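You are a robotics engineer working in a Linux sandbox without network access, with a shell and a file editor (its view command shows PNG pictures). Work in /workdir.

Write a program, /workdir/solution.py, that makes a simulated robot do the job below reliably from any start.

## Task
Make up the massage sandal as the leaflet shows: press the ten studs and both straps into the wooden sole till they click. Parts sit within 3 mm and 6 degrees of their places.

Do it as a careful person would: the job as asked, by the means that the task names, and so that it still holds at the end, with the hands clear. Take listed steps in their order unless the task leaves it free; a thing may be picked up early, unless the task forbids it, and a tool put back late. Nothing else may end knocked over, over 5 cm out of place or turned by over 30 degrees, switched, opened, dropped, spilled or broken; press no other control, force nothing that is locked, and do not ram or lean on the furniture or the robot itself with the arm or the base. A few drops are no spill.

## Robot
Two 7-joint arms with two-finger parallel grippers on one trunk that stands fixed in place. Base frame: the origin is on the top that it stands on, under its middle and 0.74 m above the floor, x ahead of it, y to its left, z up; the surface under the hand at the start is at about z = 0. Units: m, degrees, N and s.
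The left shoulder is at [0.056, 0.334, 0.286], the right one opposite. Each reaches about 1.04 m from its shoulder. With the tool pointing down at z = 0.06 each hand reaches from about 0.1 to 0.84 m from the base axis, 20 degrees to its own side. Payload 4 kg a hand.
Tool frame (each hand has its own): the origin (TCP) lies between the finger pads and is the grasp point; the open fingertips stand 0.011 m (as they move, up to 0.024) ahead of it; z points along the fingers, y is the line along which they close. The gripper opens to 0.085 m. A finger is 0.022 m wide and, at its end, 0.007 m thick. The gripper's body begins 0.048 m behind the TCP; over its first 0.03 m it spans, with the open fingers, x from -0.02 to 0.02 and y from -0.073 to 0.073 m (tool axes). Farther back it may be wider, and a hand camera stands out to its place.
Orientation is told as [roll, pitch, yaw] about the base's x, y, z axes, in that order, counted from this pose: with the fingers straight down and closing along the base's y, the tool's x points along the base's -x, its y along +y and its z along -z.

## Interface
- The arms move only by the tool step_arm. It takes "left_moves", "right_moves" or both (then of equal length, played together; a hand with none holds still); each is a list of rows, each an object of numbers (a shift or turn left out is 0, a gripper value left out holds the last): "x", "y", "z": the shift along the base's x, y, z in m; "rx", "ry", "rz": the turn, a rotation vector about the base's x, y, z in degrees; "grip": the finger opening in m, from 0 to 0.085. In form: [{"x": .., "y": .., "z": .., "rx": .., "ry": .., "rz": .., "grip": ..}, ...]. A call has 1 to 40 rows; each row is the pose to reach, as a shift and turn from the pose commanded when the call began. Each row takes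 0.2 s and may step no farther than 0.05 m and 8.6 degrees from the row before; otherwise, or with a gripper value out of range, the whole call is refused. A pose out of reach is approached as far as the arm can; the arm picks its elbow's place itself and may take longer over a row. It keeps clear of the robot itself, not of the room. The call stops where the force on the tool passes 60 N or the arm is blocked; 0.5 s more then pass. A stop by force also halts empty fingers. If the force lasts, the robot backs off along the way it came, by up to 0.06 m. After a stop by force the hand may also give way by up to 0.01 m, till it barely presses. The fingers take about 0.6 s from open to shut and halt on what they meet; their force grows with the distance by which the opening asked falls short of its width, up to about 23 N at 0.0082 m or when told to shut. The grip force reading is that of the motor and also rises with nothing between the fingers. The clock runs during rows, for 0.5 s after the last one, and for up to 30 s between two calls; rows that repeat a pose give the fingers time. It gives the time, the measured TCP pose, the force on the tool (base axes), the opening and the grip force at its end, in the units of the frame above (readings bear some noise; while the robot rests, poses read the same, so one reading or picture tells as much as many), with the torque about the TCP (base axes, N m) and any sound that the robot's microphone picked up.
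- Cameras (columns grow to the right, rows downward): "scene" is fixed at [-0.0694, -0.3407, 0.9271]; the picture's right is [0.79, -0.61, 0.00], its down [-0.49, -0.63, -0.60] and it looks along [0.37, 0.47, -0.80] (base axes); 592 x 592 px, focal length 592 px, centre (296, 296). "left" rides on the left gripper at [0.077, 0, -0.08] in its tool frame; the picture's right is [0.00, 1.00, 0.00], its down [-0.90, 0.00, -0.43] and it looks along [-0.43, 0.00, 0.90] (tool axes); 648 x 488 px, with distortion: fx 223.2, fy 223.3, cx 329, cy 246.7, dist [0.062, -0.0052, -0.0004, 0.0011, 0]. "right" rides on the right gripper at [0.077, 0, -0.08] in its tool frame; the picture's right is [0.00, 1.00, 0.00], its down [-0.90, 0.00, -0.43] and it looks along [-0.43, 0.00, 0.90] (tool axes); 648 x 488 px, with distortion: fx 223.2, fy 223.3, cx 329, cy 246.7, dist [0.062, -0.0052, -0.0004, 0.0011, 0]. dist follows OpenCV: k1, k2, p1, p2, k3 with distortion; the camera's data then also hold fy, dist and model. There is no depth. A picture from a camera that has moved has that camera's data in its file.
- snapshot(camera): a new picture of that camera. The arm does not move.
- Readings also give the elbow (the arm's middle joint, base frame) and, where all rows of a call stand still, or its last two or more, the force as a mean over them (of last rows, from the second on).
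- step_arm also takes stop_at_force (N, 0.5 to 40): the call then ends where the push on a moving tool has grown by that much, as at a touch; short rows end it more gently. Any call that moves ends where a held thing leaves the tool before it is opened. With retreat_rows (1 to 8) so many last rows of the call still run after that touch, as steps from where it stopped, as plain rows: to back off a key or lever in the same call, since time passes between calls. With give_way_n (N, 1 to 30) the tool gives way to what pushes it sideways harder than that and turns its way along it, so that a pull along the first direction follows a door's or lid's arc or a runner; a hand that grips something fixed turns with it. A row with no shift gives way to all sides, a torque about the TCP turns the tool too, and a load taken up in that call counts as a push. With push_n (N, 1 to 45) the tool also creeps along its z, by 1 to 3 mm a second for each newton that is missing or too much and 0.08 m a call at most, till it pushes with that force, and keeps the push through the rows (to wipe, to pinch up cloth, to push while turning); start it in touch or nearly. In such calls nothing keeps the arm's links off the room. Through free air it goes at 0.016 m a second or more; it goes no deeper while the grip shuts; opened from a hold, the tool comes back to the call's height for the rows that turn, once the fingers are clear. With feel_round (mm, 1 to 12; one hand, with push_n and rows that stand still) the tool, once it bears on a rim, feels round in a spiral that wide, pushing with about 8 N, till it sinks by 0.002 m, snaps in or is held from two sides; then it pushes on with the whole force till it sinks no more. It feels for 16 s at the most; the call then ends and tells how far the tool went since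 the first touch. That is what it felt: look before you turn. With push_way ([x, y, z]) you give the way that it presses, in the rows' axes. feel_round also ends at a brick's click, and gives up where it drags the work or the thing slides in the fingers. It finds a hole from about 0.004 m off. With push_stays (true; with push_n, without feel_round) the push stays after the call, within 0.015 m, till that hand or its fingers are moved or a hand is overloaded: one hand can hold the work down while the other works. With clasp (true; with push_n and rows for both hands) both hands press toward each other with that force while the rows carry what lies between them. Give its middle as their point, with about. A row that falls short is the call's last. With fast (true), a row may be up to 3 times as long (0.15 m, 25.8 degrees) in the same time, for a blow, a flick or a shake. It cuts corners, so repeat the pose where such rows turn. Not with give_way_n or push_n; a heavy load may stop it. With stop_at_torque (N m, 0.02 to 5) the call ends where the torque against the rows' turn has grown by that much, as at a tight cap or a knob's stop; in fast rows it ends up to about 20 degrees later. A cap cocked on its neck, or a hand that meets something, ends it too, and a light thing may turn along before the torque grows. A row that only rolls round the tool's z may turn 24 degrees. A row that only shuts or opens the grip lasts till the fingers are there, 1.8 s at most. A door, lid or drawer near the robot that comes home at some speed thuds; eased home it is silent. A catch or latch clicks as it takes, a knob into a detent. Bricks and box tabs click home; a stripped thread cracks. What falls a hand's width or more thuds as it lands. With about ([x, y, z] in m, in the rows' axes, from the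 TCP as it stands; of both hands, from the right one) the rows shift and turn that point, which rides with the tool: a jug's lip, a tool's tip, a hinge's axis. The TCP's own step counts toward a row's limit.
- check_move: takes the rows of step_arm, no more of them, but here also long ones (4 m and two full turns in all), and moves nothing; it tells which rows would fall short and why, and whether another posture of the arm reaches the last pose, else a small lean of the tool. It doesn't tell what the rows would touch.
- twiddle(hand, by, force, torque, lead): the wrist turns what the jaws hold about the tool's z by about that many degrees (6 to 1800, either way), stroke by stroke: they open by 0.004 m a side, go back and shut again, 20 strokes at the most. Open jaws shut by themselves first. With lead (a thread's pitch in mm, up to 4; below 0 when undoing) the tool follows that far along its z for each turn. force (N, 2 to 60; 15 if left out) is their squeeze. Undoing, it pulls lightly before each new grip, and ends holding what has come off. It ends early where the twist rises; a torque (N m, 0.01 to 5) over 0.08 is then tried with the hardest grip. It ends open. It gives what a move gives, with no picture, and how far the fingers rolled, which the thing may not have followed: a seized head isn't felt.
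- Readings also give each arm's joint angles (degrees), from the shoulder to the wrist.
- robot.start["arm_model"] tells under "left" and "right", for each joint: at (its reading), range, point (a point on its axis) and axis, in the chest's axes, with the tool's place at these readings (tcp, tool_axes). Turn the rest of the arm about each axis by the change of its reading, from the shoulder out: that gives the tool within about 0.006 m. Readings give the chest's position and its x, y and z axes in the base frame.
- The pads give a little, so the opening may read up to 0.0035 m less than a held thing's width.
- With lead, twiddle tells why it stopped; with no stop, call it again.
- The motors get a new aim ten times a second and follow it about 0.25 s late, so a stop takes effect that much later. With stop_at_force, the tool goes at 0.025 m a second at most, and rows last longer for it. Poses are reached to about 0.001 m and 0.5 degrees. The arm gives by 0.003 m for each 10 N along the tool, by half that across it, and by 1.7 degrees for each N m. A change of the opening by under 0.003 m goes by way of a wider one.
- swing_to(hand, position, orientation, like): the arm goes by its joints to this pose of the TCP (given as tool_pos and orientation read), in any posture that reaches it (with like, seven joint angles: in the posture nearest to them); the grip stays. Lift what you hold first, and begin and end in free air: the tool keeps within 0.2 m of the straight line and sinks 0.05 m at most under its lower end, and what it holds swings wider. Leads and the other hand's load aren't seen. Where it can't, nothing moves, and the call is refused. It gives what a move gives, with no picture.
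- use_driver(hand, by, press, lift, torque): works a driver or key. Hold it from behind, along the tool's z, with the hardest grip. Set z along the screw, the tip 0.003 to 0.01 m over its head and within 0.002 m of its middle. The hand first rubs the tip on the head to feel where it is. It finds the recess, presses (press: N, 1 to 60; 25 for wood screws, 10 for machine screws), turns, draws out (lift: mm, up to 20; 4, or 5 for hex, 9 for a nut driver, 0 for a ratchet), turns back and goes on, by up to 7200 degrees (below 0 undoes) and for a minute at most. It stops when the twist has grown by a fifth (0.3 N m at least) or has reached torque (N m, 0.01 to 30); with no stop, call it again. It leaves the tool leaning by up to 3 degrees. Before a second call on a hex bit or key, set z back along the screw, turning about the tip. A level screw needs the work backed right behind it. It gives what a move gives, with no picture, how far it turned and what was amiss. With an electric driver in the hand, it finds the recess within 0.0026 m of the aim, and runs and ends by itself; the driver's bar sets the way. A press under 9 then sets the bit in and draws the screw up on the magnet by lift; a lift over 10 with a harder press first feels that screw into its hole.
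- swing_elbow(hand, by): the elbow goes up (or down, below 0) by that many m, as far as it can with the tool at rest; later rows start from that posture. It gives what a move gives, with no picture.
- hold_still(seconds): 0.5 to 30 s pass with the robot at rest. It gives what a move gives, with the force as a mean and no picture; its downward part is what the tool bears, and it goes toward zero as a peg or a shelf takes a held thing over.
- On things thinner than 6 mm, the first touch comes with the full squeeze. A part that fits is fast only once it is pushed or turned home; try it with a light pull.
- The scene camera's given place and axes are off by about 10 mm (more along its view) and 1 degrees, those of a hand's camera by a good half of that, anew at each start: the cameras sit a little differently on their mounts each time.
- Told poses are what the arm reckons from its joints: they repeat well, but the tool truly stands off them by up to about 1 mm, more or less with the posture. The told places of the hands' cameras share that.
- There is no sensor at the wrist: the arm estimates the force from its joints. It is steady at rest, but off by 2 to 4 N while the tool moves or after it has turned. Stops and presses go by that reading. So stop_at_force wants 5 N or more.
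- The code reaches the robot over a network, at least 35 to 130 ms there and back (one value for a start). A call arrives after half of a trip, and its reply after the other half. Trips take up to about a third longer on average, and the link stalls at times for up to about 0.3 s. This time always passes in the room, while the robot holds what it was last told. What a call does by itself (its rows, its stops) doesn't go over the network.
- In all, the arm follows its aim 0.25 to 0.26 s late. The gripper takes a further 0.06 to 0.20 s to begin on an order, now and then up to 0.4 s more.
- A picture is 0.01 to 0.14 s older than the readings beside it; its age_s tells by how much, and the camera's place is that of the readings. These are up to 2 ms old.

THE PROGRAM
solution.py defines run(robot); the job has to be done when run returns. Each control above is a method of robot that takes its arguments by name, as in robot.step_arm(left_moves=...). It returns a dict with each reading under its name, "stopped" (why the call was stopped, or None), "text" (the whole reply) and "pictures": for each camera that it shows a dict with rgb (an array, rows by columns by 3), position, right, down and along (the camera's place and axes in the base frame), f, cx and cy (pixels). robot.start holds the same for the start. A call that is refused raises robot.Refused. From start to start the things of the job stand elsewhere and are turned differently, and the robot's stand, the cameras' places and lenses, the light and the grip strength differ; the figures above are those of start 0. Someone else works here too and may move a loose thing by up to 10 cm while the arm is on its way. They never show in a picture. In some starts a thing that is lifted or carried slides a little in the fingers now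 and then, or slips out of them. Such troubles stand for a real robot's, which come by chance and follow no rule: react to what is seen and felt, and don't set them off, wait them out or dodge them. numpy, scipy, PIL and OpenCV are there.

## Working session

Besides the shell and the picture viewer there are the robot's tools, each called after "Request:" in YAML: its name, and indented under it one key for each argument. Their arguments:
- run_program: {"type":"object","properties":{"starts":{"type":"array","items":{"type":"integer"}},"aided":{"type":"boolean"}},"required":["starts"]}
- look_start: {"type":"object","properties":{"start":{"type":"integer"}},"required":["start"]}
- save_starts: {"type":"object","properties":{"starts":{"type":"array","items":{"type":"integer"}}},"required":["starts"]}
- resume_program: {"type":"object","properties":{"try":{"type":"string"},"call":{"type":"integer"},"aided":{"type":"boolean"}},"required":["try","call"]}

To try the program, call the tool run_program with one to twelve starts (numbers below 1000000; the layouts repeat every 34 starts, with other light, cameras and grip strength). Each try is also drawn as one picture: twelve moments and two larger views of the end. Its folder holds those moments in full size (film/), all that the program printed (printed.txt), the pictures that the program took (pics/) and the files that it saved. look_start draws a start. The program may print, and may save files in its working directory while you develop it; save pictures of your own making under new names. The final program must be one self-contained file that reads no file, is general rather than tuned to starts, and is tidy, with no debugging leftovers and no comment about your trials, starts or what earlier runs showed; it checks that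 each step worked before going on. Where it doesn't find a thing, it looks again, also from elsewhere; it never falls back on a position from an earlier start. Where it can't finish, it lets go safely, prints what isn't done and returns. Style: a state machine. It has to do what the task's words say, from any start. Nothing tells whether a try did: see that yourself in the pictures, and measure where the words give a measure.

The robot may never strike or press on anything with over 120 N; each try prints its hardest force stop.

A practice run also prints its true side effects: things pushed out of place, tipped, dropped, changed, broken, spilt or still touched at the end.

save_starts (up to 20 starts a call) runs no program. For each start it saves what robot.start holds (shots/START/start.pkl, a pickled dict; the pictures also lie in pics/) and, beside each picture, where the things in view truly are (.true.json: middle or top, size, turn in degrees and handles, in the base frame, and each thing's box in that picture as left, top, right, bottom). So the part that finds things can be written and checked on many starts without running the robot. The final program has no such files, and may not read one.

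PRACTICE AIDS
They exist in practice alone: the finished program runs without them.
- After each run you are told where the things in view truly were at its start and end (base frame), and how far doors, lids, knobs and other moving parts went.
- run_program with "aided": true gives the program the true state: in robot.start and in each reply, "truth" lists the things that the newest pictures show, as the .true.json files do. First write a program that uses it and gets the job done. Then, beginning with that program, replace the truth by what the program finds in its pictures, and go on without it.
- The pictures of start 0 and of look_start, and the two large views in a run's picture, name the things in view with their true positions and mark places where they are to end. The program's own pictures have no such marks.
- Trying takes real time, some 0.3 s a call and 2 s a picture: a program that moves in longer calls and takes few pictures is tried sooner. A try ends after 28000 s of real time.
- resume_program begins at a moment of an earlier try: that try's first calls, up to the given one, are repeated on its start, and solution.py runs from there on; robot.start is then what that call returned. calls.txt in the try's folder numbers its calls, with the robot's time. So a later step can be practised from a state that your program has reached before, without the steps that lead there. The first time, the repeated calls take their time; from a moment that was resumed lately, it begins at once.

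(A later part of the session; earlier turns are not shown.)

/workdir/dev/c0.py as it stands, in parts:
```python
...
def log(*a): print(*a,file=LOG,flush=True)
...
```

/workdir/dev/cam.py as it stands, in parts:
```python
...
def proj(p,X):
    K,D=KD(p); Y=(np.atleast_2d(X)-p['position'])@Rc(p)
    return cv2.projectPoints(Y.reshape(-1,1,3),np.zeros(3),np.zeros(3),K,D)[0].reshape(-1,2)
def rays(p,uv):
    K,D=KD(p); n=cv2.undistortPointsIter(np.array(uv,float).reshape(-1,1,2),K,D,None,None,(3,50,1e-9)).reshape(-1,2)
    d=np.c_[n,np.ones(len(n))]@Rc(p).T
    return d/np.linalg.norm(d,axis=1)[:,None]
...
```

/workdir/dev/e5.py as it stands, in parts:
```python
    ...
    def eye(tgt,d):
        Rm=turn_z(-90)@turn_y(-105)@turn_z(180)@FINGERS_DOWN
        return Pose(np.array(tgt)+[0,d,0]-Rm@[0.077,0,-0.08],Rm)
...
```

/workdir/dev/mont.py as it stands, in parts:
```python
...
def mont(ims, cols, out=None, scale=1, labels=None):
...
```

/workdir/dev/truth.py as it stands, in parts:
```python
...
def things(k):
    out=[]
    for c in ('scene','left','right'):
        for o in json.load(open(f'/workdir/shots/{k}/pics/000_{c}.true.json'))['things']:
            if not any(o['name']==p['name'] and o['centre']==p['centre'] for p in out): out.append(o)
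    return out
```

```bash
cd /workdir && cat dev/core0.py dev/mont.py dev/truth.py dev/cam.py dev/e5.py
```

```text
def tool(p,yaw=0,pitch=0,roll=0): return Pose(p,turn_z(yaw)@turn_y(pitch)@turn_x(roll)@FINGERS_DOWN)
import pickle
LOG=open('log.txt','w'); PICS=[]
def log(*a): print(*a,file=LOG,flush=True)
class A:
    def __init__(s,robot,h):
        s.r=robot; s.h=h; s.last=robot.start; s.aim=s.pose; s.mount=Pose()
        m=robot.start['arm_model'][h]; P=np.array(m['point'])+robot.start['chest position']
        s.S=np.r_[P[0,:2],P[1,2]]; s.sg=-np.sign(m['axis'][0][2])
        s.L1=length(P[3]-P[1]); s.L2=length(P[5]-P[3]); s.L3=length(np.array(m['tcp'])-m['point'][5])
    @property
    def pose(s): return Pose(s.last[s.h+'_tool_pos'],Rotation.from_euler('xyz',s.last[s.h+'_orientation'],degrees=True).as_matrix()@FINGERS_DOWN)
    def fk(s,q):
        U=turn_z(-s.sg*q[0])@turn_y(q[1]); F=U@turn_y(q[3]); R=F@turn_z(s.sg*q[4])@turn_y(q[5])@turn_z(s.sg*q[6]+180)
        return Pose(s.S+s.L1*U[:,2]+s.L2*F[:,2]+s.L3*R[:,2],R)
    def ik(s,P):
        w=P.p-s.L3*P.R[:,2]-s.S; d=length(w)
        j4=np.degrees(np.arccos(np.clip((d*d-s.L1**2-s.L2**2)/(2*s.L1*s.L2),-1,1))); a=heading(w)
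        j2=np.degrees(np.arccos(w[2]/d)-np.arctan2(s.L2*np.sin(np.radians(j4)),s.L1+s.L2*np.cos(np.radians(j4))))
        M=(turn_z(a)@turn_y(j2+j4)).T@P.R
        j5=heading(M[:,2]); j6=np.degrees(np.arccos(M[2,2]))
        if abs(j5)>120: j5=wrap(j5+180); j6=-j6
        N=(turn_z(j5)@turn_y(j6)).T@M
        return np.array([-s.sg*a,j2,0,j4,s.sg*j5,j6,s.sg*wrap(heading(N[:,0])-180)])
    def follow(s,poses,grip=None,**k):
        rows=[dict(zip(['x','y','z','rx','ry','rz'],map(float,np.r_[P.p-s.aim.p,s.aim.turn_to(P)]))) for P in poses]
        if grip is not None: rows[0]['grip']=grip
        c=s.last['clock']; l=s.last=s.r.step_arm(**{s.h+'_moves':rows},**k); h=s.h
        s.aim=s.pose if l['stopped'] or 'out of reach' in l['text'] or 'push_n' in k else poses[-1]
        ex=[x[:110] for x in l['text'].split('\n') if not x.startswith(('left_','right_','chest','clock')) and 'joints allow' not in x]
        log(h[0],'%.1f'%(l['clock']-c),(poses[-1].p*1000).round(1),'err',((s.pose.p-poses[-1].p)*1000).round(1),poses[-1].turn_to(s.pose).round(1),'F',l[h+'_force'],'gap',l[h+'_finger_gap'],k or '',ex or '')
        return l
    def line(s,P,step=0.03,hold=0,**k): return s.follow(s.aim.line_to(P,step)+[P]*hold,**k)
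    def grip(s,g): return s.follow([s.aim],grip=g)
    def go(s,P,grip=None):
        q0=s.ik(s.aim); q1=s.ik(P)
        for n in range(1,80):
            W=[s.aim]+[s.fk(q0+(q1-q0)*i/n) for i in range(1,n+1)]
            if all(length(a.p-b.p)<0.048 and length(a.turn_to(b))<8.3 for a,b in zip(W,W[1:])): break
        W=W[1:]+[P]
        for i in range(0,len(W),20): s.follow(W[i:i+20],grip)
    def snap(s,tag='',cam=None):
        time.sleep(0.2); r=s.r.snapshot(camera=cam or s.h); p=r['pictures'][cam or s.h]; s.truth=r.get('truth')
        v=V(p,s if cam is None else None); PICS.append(dict(tag=tag,pic=p,cam=cam or s.h,read={k:x for k,x in s.last.items() if k not in ('pictures','truth')},truth=s.truth)); return v
class V:
    def __init__(s,p,arm):
        s.arm=arm; s.rgb=p['rgb']; s.told=Pose(p['position'],Rotation.from_matrix(np.array([p['right'],p['down'],p['along']]).T).as_matrix())
        s.K=np.array([[p['f'],0,p['cx']],[0,p.get('fy',p['f']),p['cy']],[0,0,1.]]); s.D=np.array(p.get('dist',np.zeros(5)),float)
    @property
    def cam(s): return s.told@s.arm.mount if s.arm else s.told
    def project(s,X): return cv2.projectPoints(s.cam.local(X).reshape(-1,1,3),np.zeros(3),np.zeros(3),s.K,s.D)[0].reshape(-1,2)
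    def onz(s,uv,z):
        n=cv2.undistortPointsIter(np.array(uv,float).reshape(-1,1,2),s.K,s.D,None,None,(3,50,1e-9)).reshape(-1,2); c=s.cam
        d=np.c_[n,np.ones(len(n))]@c.R.T; return c.p+d*((z-c.p[2])/d[:,2])[:,None]
    def holes(s):
        r=cv2.GaussianBlur(s.rgb[...,0].astype(np.float32),(0,0),0.7); bg=cv2.medianBlur(s.rgb,31).astype(np.float32)
        wood=(bg[...,0]>1.1*bg[...,1])&(bg[...,0]>1.35*bg[...,2])&(bg[...,0]>120); q=r/np.maximum(bg[...,0],1)
        n,lab,st,c=cv2.connectedComponentsWithStats((q<0.72).astype(np.uint8)); out=[]
        for i in range(1,n):
            if 4<st[i,4]<400:
                m=lab==i
                if wood[m].all(): out.append(ndimage.center_of_mass(np.clip((0.85-q)/0.35,0,1)*ndimage.binary_dilation(m))[::-1])
        return np.array(out).reshape(-1,2)
def match(v,sole,tol=0.014):
    uv=v.holes(); m=sole.local(v.onz(uv,SOLE_TOP))[:,:2]
    d=length(m[:,None]-HOLES[None]); ok=d.min(1)<tol
    m=m-np.median(m[ok]-HOLES[d.argmin(1)[ok]],0); d=length(m[:,None]-HOLES[None]); ok=d.min(1)<0.005
    return uv[ok],d.argmin(1)[ok]
def calib(a,sole):
    az=heading(sole.p-a.S); obs=[]
    for dy,pt,z in ((30,0,0.2),(130,0,0.13),(230,0,0.13),(80,25,0.11)):
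        a.go(tool([*sole.p[:2],z],az+a.sg*dy,pt)); v=a.snap('cal'); obs.append((v,)+match(v,sole))
    def res(x):
        a.mount=Pose(x[:3],Rotation.from_rotvec(x[3:6]).as_matrix()); H=flat_pose(*x[6:]).apply(at_height(HOLES,SOLE_TOP))
        return np.concatenate([(v.project(H[k])-uv).ravel() for v,uv,k in obs])
    r=least_squares(res,np.r_[np.zeros(6),sole.p[:2],heading(sole.R[:,0])],x_scale='jac',loss='soft_l1',f_scale=0.5); res(r.x)
    log('cal',a.h,r.x.round(5).tolist(),np.sqrt(np.mean(r.fun**2)),[len(o[2]) for o in obs]); PICS.append(dict(tag='mount',cam=a.h,x=r.x))
    return flat_pose(*r.x[6:])
def track(v,sole):
    uv,k=match(v,sole); P=v.onz(uv,SOLE_TOP)
    r=least_squares(lambda x:(flat_pose(*x).apply(at_height(HOLES[k],SOLE_TOP))-P).ravel()*1000,np.r_[sole.p[:2],heading(sole.R[:,0])],x_scale='jac',loss='soft_l1',f_scale=0.2)
    log('track',len(k),r.x.round(4)); return flat_pose(*r.x)
def setup(robot):
    L,R=A(robot,'left'),A(robot,'right')
    for a in (L,R):
        a.line(Pose([*a.aim.p[:2],0.34],a.aim.R)); a.home=tool([0.33,a.sg*0.45,0.33],a.sg*90)
        a.last=robot.swing_to(hand=a.h,position=list(a.home.p),orientation=[0,0,a.sg*90.],like=[float(v) for v in a.ik(a.home)]); a.aim=a.home
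    o=[o for o in robot.start['truth'] if 'sole' in o['name']][0]
    return L,R,flat_pose(*o['centre'][:2],o['yaw'])
def tr(a,name): log('   truth',[(o['name'][:6],o['centre'],o['yaw'],o['tilt']) for o in a.truth if name in o['name'] or 'sole' in o['name']])
def run(robot):
    try: main(robot)
    finally: pickle.dump(PICS,open('log.pkl','wb'))
import sys, cv2, numpy as np
def mont(ims, cols, out=None, scale=1, labels=None):
    ims=[cv2.imread(i) if isinstance(i,str) else i for i in ims]
    if scale!=1: ims=[cv2.resize(i,None,fx=scale,fy=scale,interpolation=cv2.INTER_CUBIC if scale>1 else cv2.INTER_AREA) for i in ims]
    h=max(i.shape[0] for i in ims); w=max(i.shape[1] for i in ims)
    rows=(len(ims)+cols-1)//cols
    M=np.zeros((rows*h,cols*w,3),np.uint8)
    for k,i in enumerate(ims):
        if i.ndim==2: i=cv2.cvtColor(i,cv2.COLOR_GRAY2BGR)
        r,c=divmod(k,cols); M[r*h:r*h+i.shape[0],c*w:c*w+i.shape[1]]=i
        if labels is not None: cv2.putText(M,str(labels[k]),(c*w+3,r*h+14),0,0.5,(0,255,255),1)
    if out: cv2.imwrite(out,M)
    return M
import json
def things(k):
    out=[]
    for c in ('scene','left','right'):
        for o in json.load(open(f'/workdir/shots/{k}/pics/000_{c}.true.json'))['things']:
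            if not any(o['name']==p['name'] and o['centre']==p['centre'] for p in out): out.append(o)
    return out
import numpy as np, cv2
def KD(p): return np.array([[p['f'],0,p['cx']],[0,p.get('fy',p['f']),p['cy']],[0,0,1.]]), np.array(p.get('dist',np.zeros(5)),float)
def Rc(p): return np.array([p['right'],p['down'],p['along']]).T
def proj(p,X):
    K,D=KD(p); Y=(np.atleast_2d(X)-p['position'])@Rc(p)
    return cv2.projectPoints(Y.reshape(-1,1,3),np.zeros(3),np.zeros(3),K,D)[0].reshape(-1,2)
def rays(p,uv):
    K,D=KD(p); n=cv2.undistortPointsIter(np.array(uv,float).reshape(-1,1,2),K,D,None,None,(3,50,1e-9)).reshape(-1,2)
    d=np.c_[n,np.ones(len(n))]@Rc(p).T
    return d/np.linalg.norm(d,axis=1)[:,None]
def onz(p,uv,z):
    d=rays(p,uv); return p['position']+d*((z-p['position'][2])/d[:,2])[:,None]
def main(robot):
    L,R,s0=setup(robot); T=robot.start['truth']
    def eye(tgt,d):
        Rm=turn_z(-90)@turn_y(-105)@turn_z(180)@FINGERS_DOWN
        return Pose(np.array(tgt)+[0,d,0]-Rm@[0.077,0,-0.08],Rm)
    show=np.array([0.33,-0.2,0.42])
    L.go(tool([0.33,0.2,0.33],120)); L.go(eye(show+[0,0,0.1],0.3))
    for yaw,g in ((0,0.02),(-90,0.02)):
        R.go(tool(show,yaw),grip=g); L.last=R.last; L.snap('hand')
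    L.line(eye(show+[0,0,-0.03],0.3)); 
    for n,p,zt in (('red',(0.154,0.037),0.016),('blue',(0.387,0.08),0.016),('yellow',(0.374,0.034),0.018),('black',(0.133,-0.111),0.045)):
        R.go(R.home); L.go(tool([0.33,0.2,0.33],120)); L.go(L.home)
        y=-60 if n=='black' else -10; g=0.045 if n=='black' else 0.032
        R.go(tool([*p,0.14],y),grip=g); R.line(tool([*p,zt+0.024],y),0.02); R.grip(0); R.line(tool([*p,0.2],y))
        R.go(tool(show,0 if n=='black' else -90)); L.go(tool([0.33,0.2,0.33],120)); L.go(eye(show+[0,0,-0.03],0.3)); b=L.aim
        L.line(eye(show+[0,0,-0.04 if n=='black' else -0.028],0.11 if n=='black' else 0.07)); L.snap(n); L.line(b)
        L.go(tool([0.33,0.2,0.33],120)); L.go(L.home)
        R.go(tool([*p,0.2],y)); R.line(tool([*p,zt+0.024],y),0.02); R.grip(g); R.line(tool([*p,0.2],y)); R.snap(); tr(R,n)
```

View /workdir/start0/pics/000_scene.png

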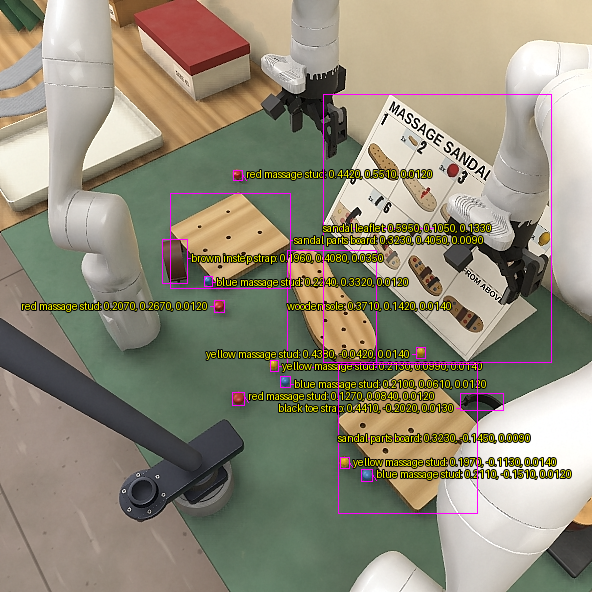

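```bash
cd /workdir && cat dev/e3.py dev/col.py; ls runs/005_start27/pics runs/006_start27/pics v; python -c "
import pickle
L=pickle.load(open('runs/005_start27/log.pkl','rb'))
for i,e in enumerate(L): print(i,e.keys() if i==0 else '',e.get('tag'),e.get('cam'))
"
```

```text
def run(robot):
    x=X(robot); T=robot.start['truth']
    sole=[o for o in T if 'sole' in o['name']][0]; c=np.array(sole['centre'][:2])
    for h,sg in (('left',1),('right',-1)):
        p,R=x.pose(h); x.move(h,[p[0],p[1],0.36])
        jswing(x,h,[0.33,sg*0.45,0.33],rpy(0,0,sg*90)); x.snap(h,'survey')
    def view(h,tgt,yaw,pitch,dist,tag):
        R=rpy(0,pitch,yaw); a=R@np.array([-0.26,0,0.966]); p=np.array(tgt)-a*dist-R@[0.077,0,-0.08]
        jstep(x,h,p,R); time.sleep(0.2); x.snap(h,tag)
    for h,sg in (('left',1),('right',-1)):
        if h=='left':
            jstep(x,h,[0.2,0.62,0.25],rpy(0,10,90)); x.snap(h,'survey')
            jstep(x,h,[0.42,0.5,0.28],rpy(0,10,45)); x.snap(h,'survey')
            jstep(x,h,[0.33,0.25,0.28],rpy(0,10,10)); x.snap(h,'survey')
        else:
            jstep(x,h,[0.40,-0.2,0.28],rpy(0,10,-10)); x.snap(h,'survey')
            jstep(x,h,[0.28,-0.05,0.28],rpy(0,10,0)); x.snap(h,'survey')
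        a=np.degrees(np.arctan2(c[1]-sg*0.33,c[0]-0.06))
        for dy,pt,d in ((30,0,0.2),(85,15,0.17),(140,0,0.22)):
            view(h,[*c,0.028],a+sg*dy,pt,d,'cal')
        st=[o for o in T if ('brown' if h=='left' else 'black') in o['name']]
        if st:
            s=np.array(st[0]['centre']); a=np.degrees(np.arctan2(s[1]-sg*0.33,s[0]-0.06))
            for dy,pt,d in ((25,15,0.17),(90,-20,0.2),(90,40,0.2)):
                view(h,s,a+sg*dy,pt,d,'strap')
        jstep(x,h,[0.33,sg*0.45,0.33],rpy(0,0,sg*90))
    x.save()
import sys; sys.path.insert(0,'dev')
from mont import *; from truth import *; from cam import *
import pickle, json
def matcol(rgb):
    f=cv2.blur(rgb,(5,5)).astype(np.float32)[::3,::3].reshape(-1,3)
    m=(f[:,1]>1.08*f[:,0])&(f[:,1]>1.02*f[:,2])&(f[:,1]>50)
    return np.median(f[m],0),m.mean()
S=700; plot=np.full((S,S*2,3),255,np.uint8); mats=[]
cols={'red':(0,0,255),'blue':(255,0,0),'yellow':(0,200,220),'brown':(30,60,140),'black':(0,0,0),'wooden':(120,170,255),'sandal':(200,200,200),'mat':(0,160,0)}
pts={k:[] for k in cols}
for k in range(34):
    s=pickle.load(open(f'shots/{k}/start.pkl','rb'))
    for c in ('left','right'):
        p=s['pictures'][c]; rgb=p['rgb']; m,fr=matcol(rgb); mats.append(np.r_[m,fr])
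        f=cv2.GaussianBlur(rgb.astype(np.float32),(0,0),0.7)/m*[80,105,85]
        a=np.log((f[...,0]+8)/(f[...,1]+8)); b=np.log((f[...,2]+8)/(f[...,1]+8)); l=np.log((f.max(2)+8)/113)
        F=np.dstack([a,b,l])
        for o in json.load(open(f'shots/{k}/pics/000_{c}.true.json'))['things']:
            if 'box' not in o or 'shoe' in o['name']: continue
            x0,y0,x1,y1=np.clip(o['box'],0,[647,487,647,487]); n=o['name'].split()[0]
            if 'board' in o['name']: n='wooden'
            y1=min(y1,285)
            if y1<=y0: continue
            P=F[y0:y1,x0:x1].reshape(-1,3); C=np.clip(f[y0:y1,x0:x1].reshape(-1,3),0,255)
            i=np.random.permutation(len(P))[:400]; pts[n].append(np.c_[P[i],C[i]])
mats=np.array(mats); print(mats.min(0),np.median(mats,0),mats.max(0)); r=np.log(mats[:,[0,2]]/mats[:,[1]]); print(r.min(0),r.max(0))
P=np.vstack([np.vstack(v) for v in pts.values() if v]); np.random.shuffle(P)
for g in np.arange(-2,2.01,0.25):
    c=(150,)*3 if g%1==0 else (225,)*3
    x=int(230+g*280); 
    if 0<=x<S: cv2.line(plot,(x,0),(x,S),c); cv2.line(plot,(x+S,0),(x+S,S),c); cv2.putText(plot,str(g),(x,10),0,0.35,(0,0,0)); cv2.putText(plot,str(g),(x+S,10),0,0.35,(0,0,0))
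    y=int(230-g*240); cv2.line(plot,(0,y),(2*S,y),c); cv2.putText(plot,str(g),(0,y),0,0.35,(0,0,0))
for a,b,l,R,G,B in P:
    cv2.circle(plot,(int(230+a*280),int(230-b*240)),1,(B,G,R),-1); cv2.circle(plot,(int(S+230+a*280),int(230-l*240)),1,(B,G,R),-1)
cv2.imwrite('v/a.png',plot)
runs/005_start27/pics:
000_left.json
000_left.png
000_right.json
000_right.png
000_scene.json
000_scene.png
004_left.json
004_left.png
007_right.json
007_right.png
010_left.json
010_left.png
012_left.json
012_left.png
015_left.json
015_left.png
017_left.json
017_left.png
019_left.json
019_left.png
022_left.json
022_left.png
025_left.json
025_left.png
027_left.json
027_left.png
030_left.json
030_left.png
034_right.json
034_right.png
036_right.json
036_right.png
038_right.json
038_right.png
041_right.json
041_right.png
043_right.json
043_right.png
046_right.json
046_right.png
048_right.json
048_right.png
051_right.json
051_right.png

runs/006_start27/pics:
000_left.json
000_left.png
000_right.json
000_right.png
000_scene.json
000_scene.png
008_left.json
008_left.png
010_left.json
010_left.png
013_left.json
013_left.png
016_left.json
016_left.png
021_right.json
021_right.png
024_right.json
024_right.png
026_right.json
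026_right.png
029_right.json
029_right.png
034_right.json
034_right.png
039_right.json
039_right.png
043_right.json
043_right.png
046_right.json
046_right.png
049_right.json
049_right.png
051_right.json
051_right.png
053_right.json
053_right.png
057_right.json
057_right.png
066_right.json
066_right.png
070_right.json
070_right.png

v:
a.png
b.png
sc0.png
sc1.png
sc2.png
0 dict_keys(['tag', 'cam', 'pic', 'truth', 'read']) survey left
1  survey right
2  survey left
3  survey left
4  survey left
5  cal left
6  cal left
7  cal left
8  strap left
9  strap left
10  strap left
11  survey right
12  survey right
13  cal right
14  cal right
15  cal right
16  strap right
17  strap right
18  strap right
```

```bash
cd /workdir && python -c "
import sys; sys.path.insert(0,'dev')
from mont import *
import pickle
L=pickle.load(open('runs/005_start27/log.pkl','rb'))
idx=[0,1,2,4,12,8]
mont([L[i]['pic']['rgb'][...,::-1].copy() for i in idx],3,'v/a.png',1,idx)
"; cat runs/005_start27/calls.txt | head -20; python - <<'E'
import sys; sys.path.insert(0,'/workdir/dev')
from truth import *
for k in (0,1,4,16,17,24,27):
    print(k,[(o['name'][:9],[round(c*1000) for c in o['centre']],[round(c*1000) for c in o['size']],o['yaw'],o['tilt']) for o in things(k) if 'stud' not in o['name']])
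E
```

```text
1 0.8 s step_arm
2 5.7 s swing_to
3 5.8 s snapshot
4 7.1 s step_arm
5 10.2 s swing_to
6 10.3 s snapshot
7 12.9 s step_arm
8 13.1 s snapshot
9 15.7 s step_arm
10 15.9 s snapshot
11 18.7 s step_arm
12 18.9 s snapshot
13 20.4 s step_arm
14 20.7 s snapshot
15 23.5 s step_arm
16 23.9 s snapshot
17 26.2 s step_arm
18 26.6 s snapshot
19 30.4 s step_arm
20 30.8 s snapshot
0 [('wooden so', [371, 142, 14], [277, 105, 28], -105.0, 0), ('brown ins', [196, 408, 35], [36, 81, 70], 155.0, 0), ('black toe', [441, -202, 13], [26, 95, 55], 178.0, 90), ('sandal le', [595, 105, 133], [420, 193, 265], -91.0, 0), ('sandal pa', [323, -145, 9], [190, 180, 18], -90.0, 0), ('sandal pa', [323, 405, 9], [190, 180, 18], -90.0, 0)]
1 [('wooden so', [313, 165, 14], [277, 105, 28], -91.0, 0), ('brown ins', [299, 627, 35], [36, 81, 70], 167.0, 0), ('black toe', [323, -153, 36], [26, 95, 55], -90.0, 0), ('sandal pa', [323, -95, 9], [190, 180, 18], -90.0, 0), ('sandal le', [608, 250, 133], [420, 193, 265], -87.0, 0), ('sandal pa', [323, 455, 9], [190, 180, 18], -90.0, 0)]
4 [('wooden so', [279, 149, 14], [277, 105, 28], -94.0, 0), ('brown ins', [140, 361, 35], [36, 81, 70], 177.0, 0), ('black toe', [135, -236, 28], [26, 95, 55], -164.0, 0), ('upturned ', [428, -380, 80], [130, 260, 159], -90.0, 0), ('sandal pa', [273, 405, 9], [190, 180, 18], -90.0, 0), ('sandal pa', [273, -145, 9], [190, 180, 18], -90.0, 0), ('sandal le', [551, 83, 133], [420, 193, 265], -85.0, 0)]
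16 [('wooden so', [309, 175, 14], [277, 105, 28], -90.0, 0), ('brown ins', [174, 510, 18], [36, 81, 70], 117.0, 90), ('black toe', [384, -192, 28], [26, 95, 55], 112.0, 0), ('sandal pa', [323, 455, 9], [190, 180, 18], -90.0, 0), ('sandal pa', [323, -95, 9], [190, 180, 18], -90.0, 0), ('sandal le', [570, 204, 133], [420, 193, 265], -91.0, 0), ('upturned ', [478, -330, 80], [130, 260, 159], -90.0, 0)]
17 [('wooden so', [318, 180, 14], [277, 105, 28], -90.0, 0), ('brown ins', [435, 290, 35], [36, 81, 70], -24.0, 0), ('black toe', [336, -224, 13], [26, 95, 55], 108.0, 90), ('sandal le', [601, 140, 133], [420, 193, 265], -91.0, 0), ('sandal pa', [323, 455, 9], [190, 180, 18], -90.0, 0), ('sandal pa', [323, -95, 9], [190, 180, 18], -102.0, 0)]
24 [('wooden so', [289, 178, 14], [277, 105, 28], -80.0, 0), ('brown ins', [212, 628, 35], [36, 81, 70], 89.0, 0), ('black toe', [232, -174, 13], [26, 95, 55], 178.0, 90), ('sandal pa', [323, 455, 9], [190, 180, 18], -90.0, 0), ('sandal pa', [336, -88, 9], [190, 180, 18], -87.0, 0), ('sandal le', [582, 113, 133], [420, 193, 265], -93.0, 0), ('upturned ', [478, -330, 80], [130, 260, 159], -90.0, 0)]
27 [('wooden so', [329, 199, 14], [277, 105, 28], -95.0, 0), ('brown ins', [447, 574, 18], [36, 81, 70], 38.0, 90), ('black toe', [145, 36, 28], [26, 95, 55], 174.0, 0), ('sandal pa', [323, -95, 9], [190, 180, 18], -90.0, 0), ('sandal le', [615, 178, 133], [420, 193, 265], -91.0, 0), ('upturned ', [478, -330, 80], [130, 260, 159], -90.0, 0)]
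```

View /workdir/v/a.png

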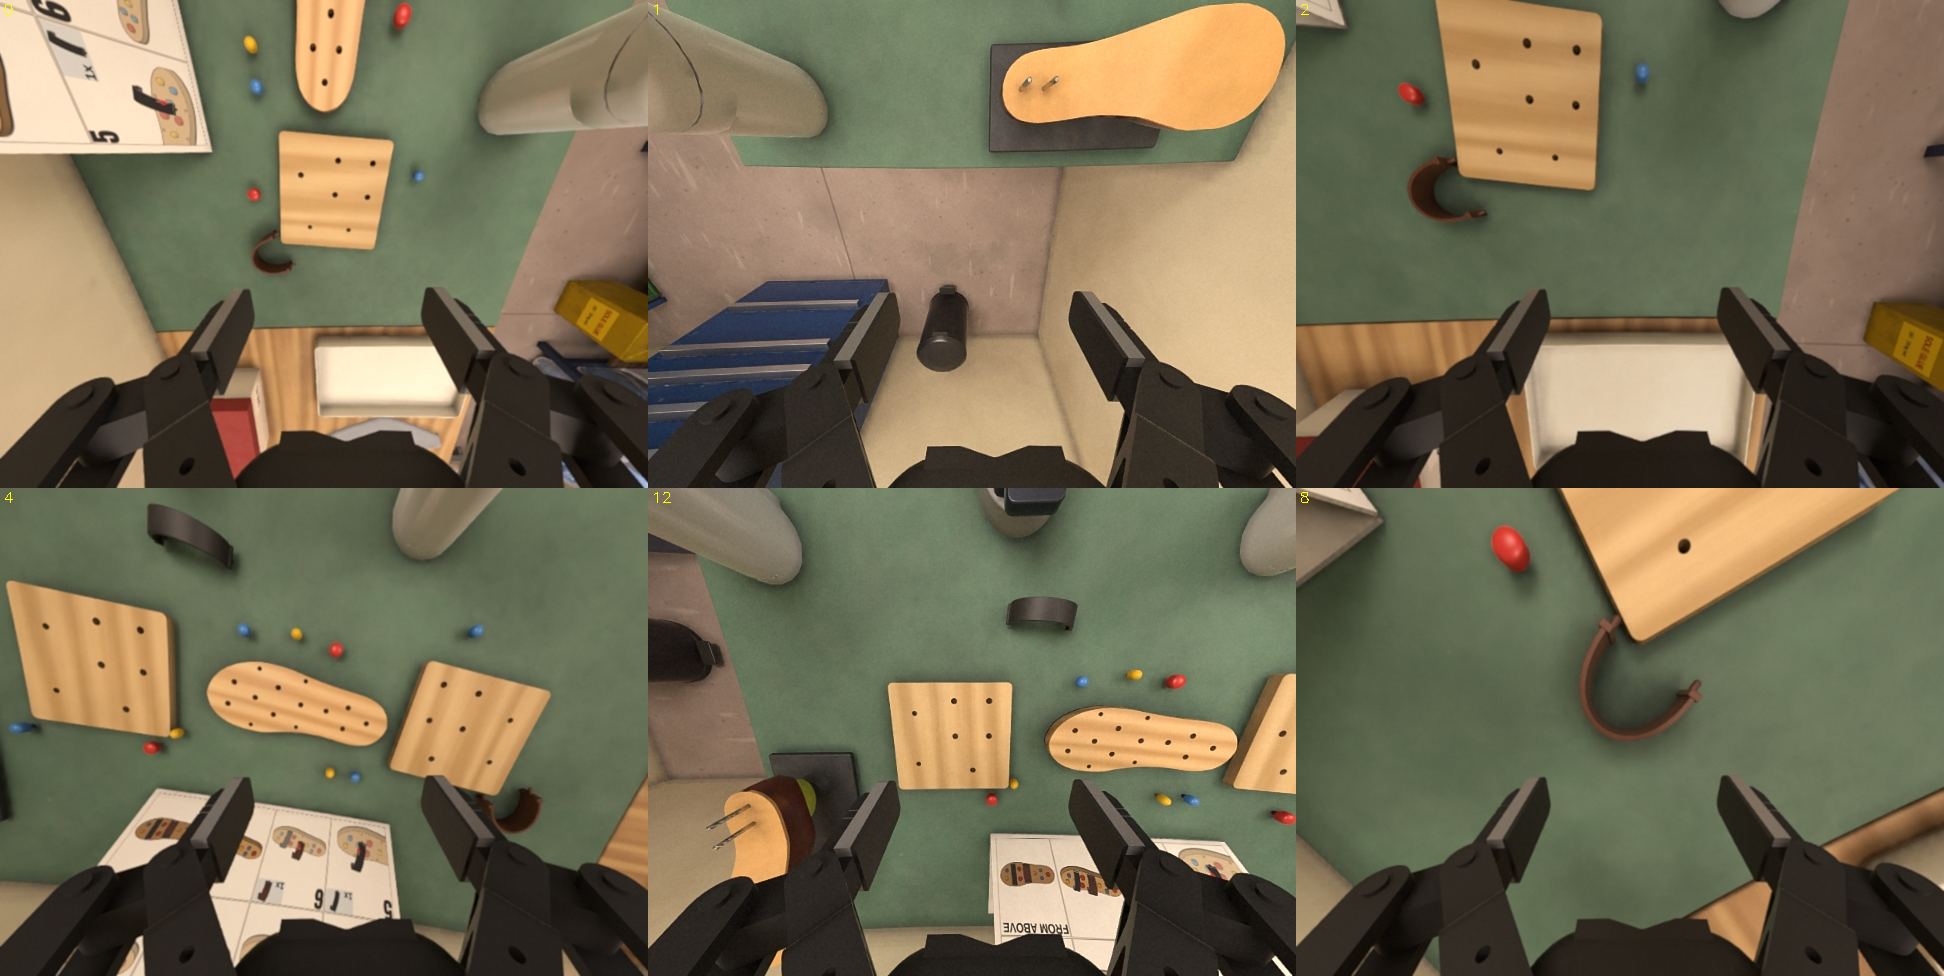

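```bash
cd /workdir && python - <<'E'
import sys; sys.path.insert(0,'dev')
from mont import *; from cam import *
import pickle
ims=[];lab=[]
for k in range(34):
    p=pickle.load(open(f'shots/{k}/start.pkl','rb'))['pictures']['scene']
    uv=proj(p,np.array([[0,0,0],[0,0,0.1],[0,0,0.2],[0,0,0.3],[0,0,.4]]))
    if (uv>20).all() and (uv<570).all():
        im=p['rgb'][...,::-1].copy()
        for u in uv: cv2.circle(im,tuple(int(x) for x in u),3,(0,0,255),-1)
        ims.append(im); lab.append(f"{k} {np.round(p['position'],2)}")
print(lab)
mont(ims[:6],3,'v/a.png',0.8,lab)
E
```

```text
['0 [-0.07 -0.34  0.93]', '2 [0.03 0.13 1.1 ]', '4 [-0.42  1.12  0.82]', '5 [-0.25 -0.33  0.77]', '6 [-0.02  0.02  1.07]', '7 [-0.12 -0.17  1.38]', '8 [-0.01  0.09  1.1 ]', '10 [-0.17  1.17  0.86]', '11 [-0.12 -0.07  1.05]', '12 [-0.47 -0.42  1.04]', '14 [-0.17 -0.43  0.81]', '18 [-0.06  1.04  0.66]', '19 [-0.19 -0.11  1.38]', '20 [0.09 0.09 1.  ]', '21 [-0.    0.16  1.08]', '22 [-0.13 -0.34  0.85]', '23 [0.09 0.97 0.69]', '24 [-0.12 -0.04  1.4 ]', '25 [ 0.02 -0.03  1.01]', '26 [-0.08  0.17  1.39]', '28 [0.03 0.09 1.06]', '29 [-0.    1.17  0.97]', '31 [ 0.06 -0.1   0.96]', '32 [-0.11 -0.1   1.35]', '33 [-0.07  0.21  0.97]']
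```

View /workdir/v/a.png

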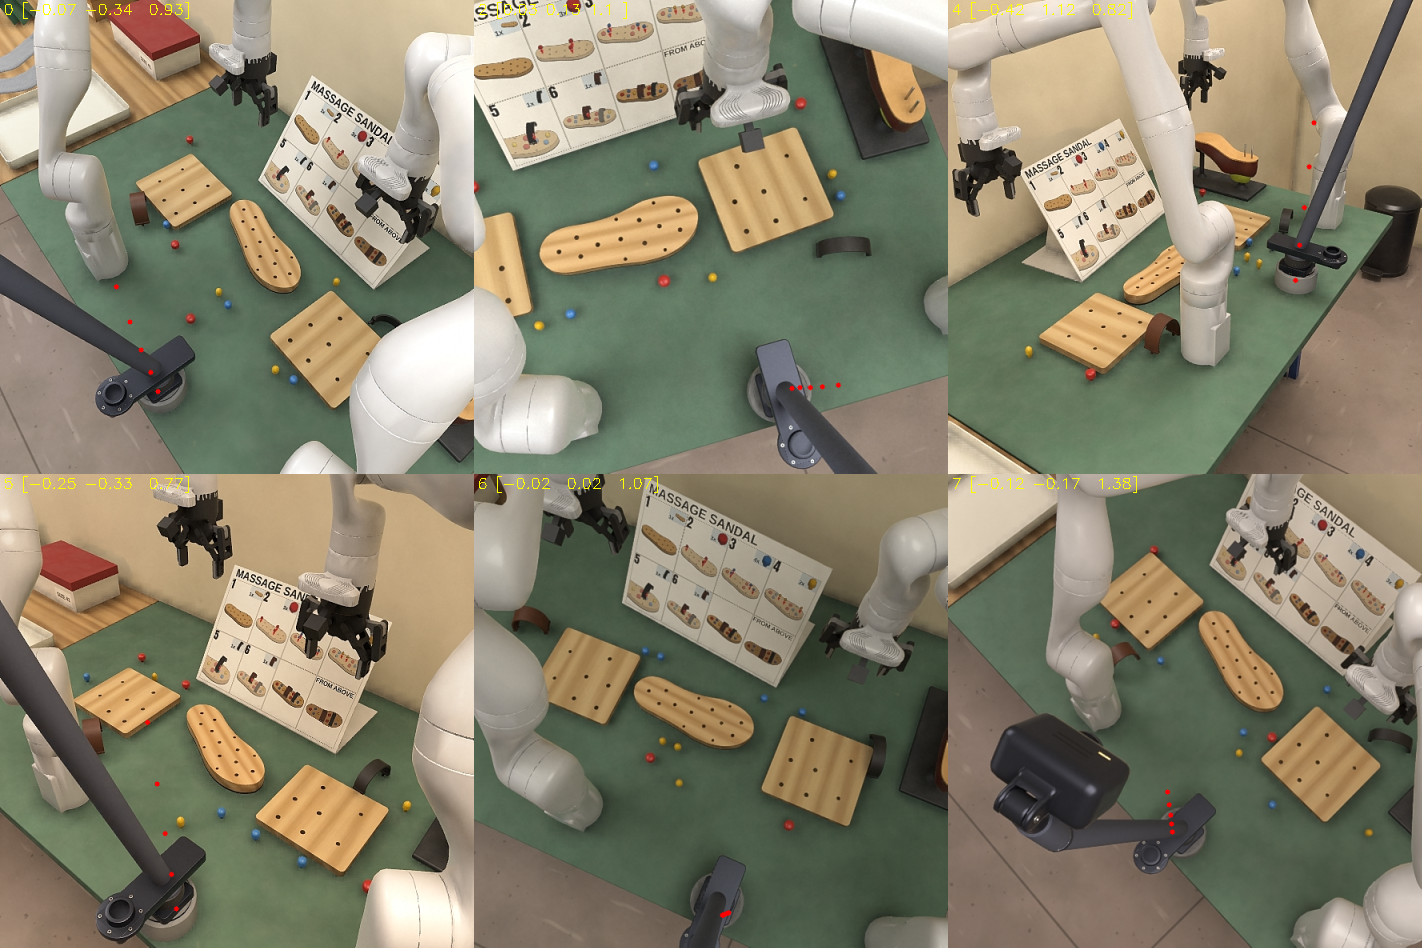

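```bash
cd /workdir && python - <<'E'
import sys; sys.path.insert(0,'dev')
from mont import *; from cam import *; from truth import *
import pickle
A=np.zeros((3,3));b=np.zeros(3)
for k,uv in ((2,(372,427)),(6,(322,480)),(4,(407,297)),(5,(246,464))):
    p=pickle.load(open(f'shots/{k}/start.pkl','rb'))['pictures']['scene']; d=rays(p,uv)[0]; M=np.eye(3)-np.outer(d,d); A+=M; b+=M@p['position']
print(np.linalg.solve(A,b))
for k in range(34):
    r=[(o['name'].split()[0],[round(c*1000) for c in o['centre']],o['yaw'],o['tilt']) for o in things(k) if 'stud' in o['name'] and (o['tilt']>3)]
    if r: print(k,r)
s=pickle.load(open('shots/0/start.pkl','rb')); print([k for k in s], s['pictures']['left'].keys())
print(np.array([pickle.load(open(f'shots/{k}/start.pkl','rb'))[h+'_tool_pos'] for k in range(34) for h in ('left','right')]).reshape(34,6).round(3)[::3])
E
```

```text
[0.07551623 0.01547366 0.09711412]
0 [('blue', [313, -245, 20], -169.0, 6)]
1 [('blue', [419, -61, 19], -73.0, 11)]
3 [('yellow', [308, -245, 7], 176.0, 90)]
11 [('red', [125, -118, 9], -89.0, 55)]
12 [('yellow', [438, -168, 7], 85.0, 90)]
15 [('blue', [406, -223, 12], 155.0, 180), ('yellow', [429, -93, 7], 90.0, 90)]
16 [('red', [418, -5, 19], 140.0, 8), ('blue', [228, -149, 20], 112.0, 7)]
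17 [('blue', [423, -84, 20], 63.0, 7)]
22 [('red', [230, 548, 20], 26.0, 4)]
24 [('yellow', [256, 56, 7], 3.0, 90)]
25 [('red', [366, 555, 20], -3.0, 4), ('blue', [369, 5, 20], 58.0, 7)]
28 [('blue', [435, -151, 8], -83.0, 90)]
29 [('blue', [426, -20, 8], -85.0, 90)]
30 [('red', [194, 392, 12], -9.0, 180)]
31 [('yellow', [210, -226, 7], -90.0, 90)]
33 [('yellow', [399, 56, 7], 0.0, 90)]
['stopped', 'text', 'clock', 'left_tool_pos', 'left_orientation', 'left_force', 'left_torque', 'left_finger_gap', 'left_grip_force', 'left_joint angles', 'left_elbow', 'right_tool_pos', 'right_orientation', 'right_force', 'right_torque', 'right_finger_gap', 'right_grip_force', 'right_joint angles', 'right_elbow', 'chest position', 'chest axes', 'pictures', 'arm_model'] dict_keys(['position', 'right', 'down', 'along', 'f', 'cx', 'cy', 'fy', 'dist', 'model', 'age_s', 'rgb'])
[[ 0.454  0.299  0.27   0.45  -0.092  0.277]
 [ 0.441  0.13   0.273  0.426 -0.174  0.3  ]
 [ 0.452  0.435  0.338  0.455 -0.067  0.262]
 [ 0.438  0.448  0.247  0.376  0.013  0.297]
 [ 0.532  0.407  0.29   0.376 -0.006  0.309]
 [ 0.494  0.498  0.262  0.376  0.013  0.346]
 [ 0.457  0.429  0.348  0.376 -0.013  0.339]
 [ 0.451  0.304  0.272  0.374 -0.036  0.336]
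 [ 0.466  0.42   0.311  0.376 -0.01   0.339]
 [ 0.434  0.328  0.332  0.457 -0.058  0.277]
 [ 0.429  0.435  0.262  0.375  0.031  0.273]
 [ 0.419  0.5    0.315  0.376  0.02   0.344]]
```

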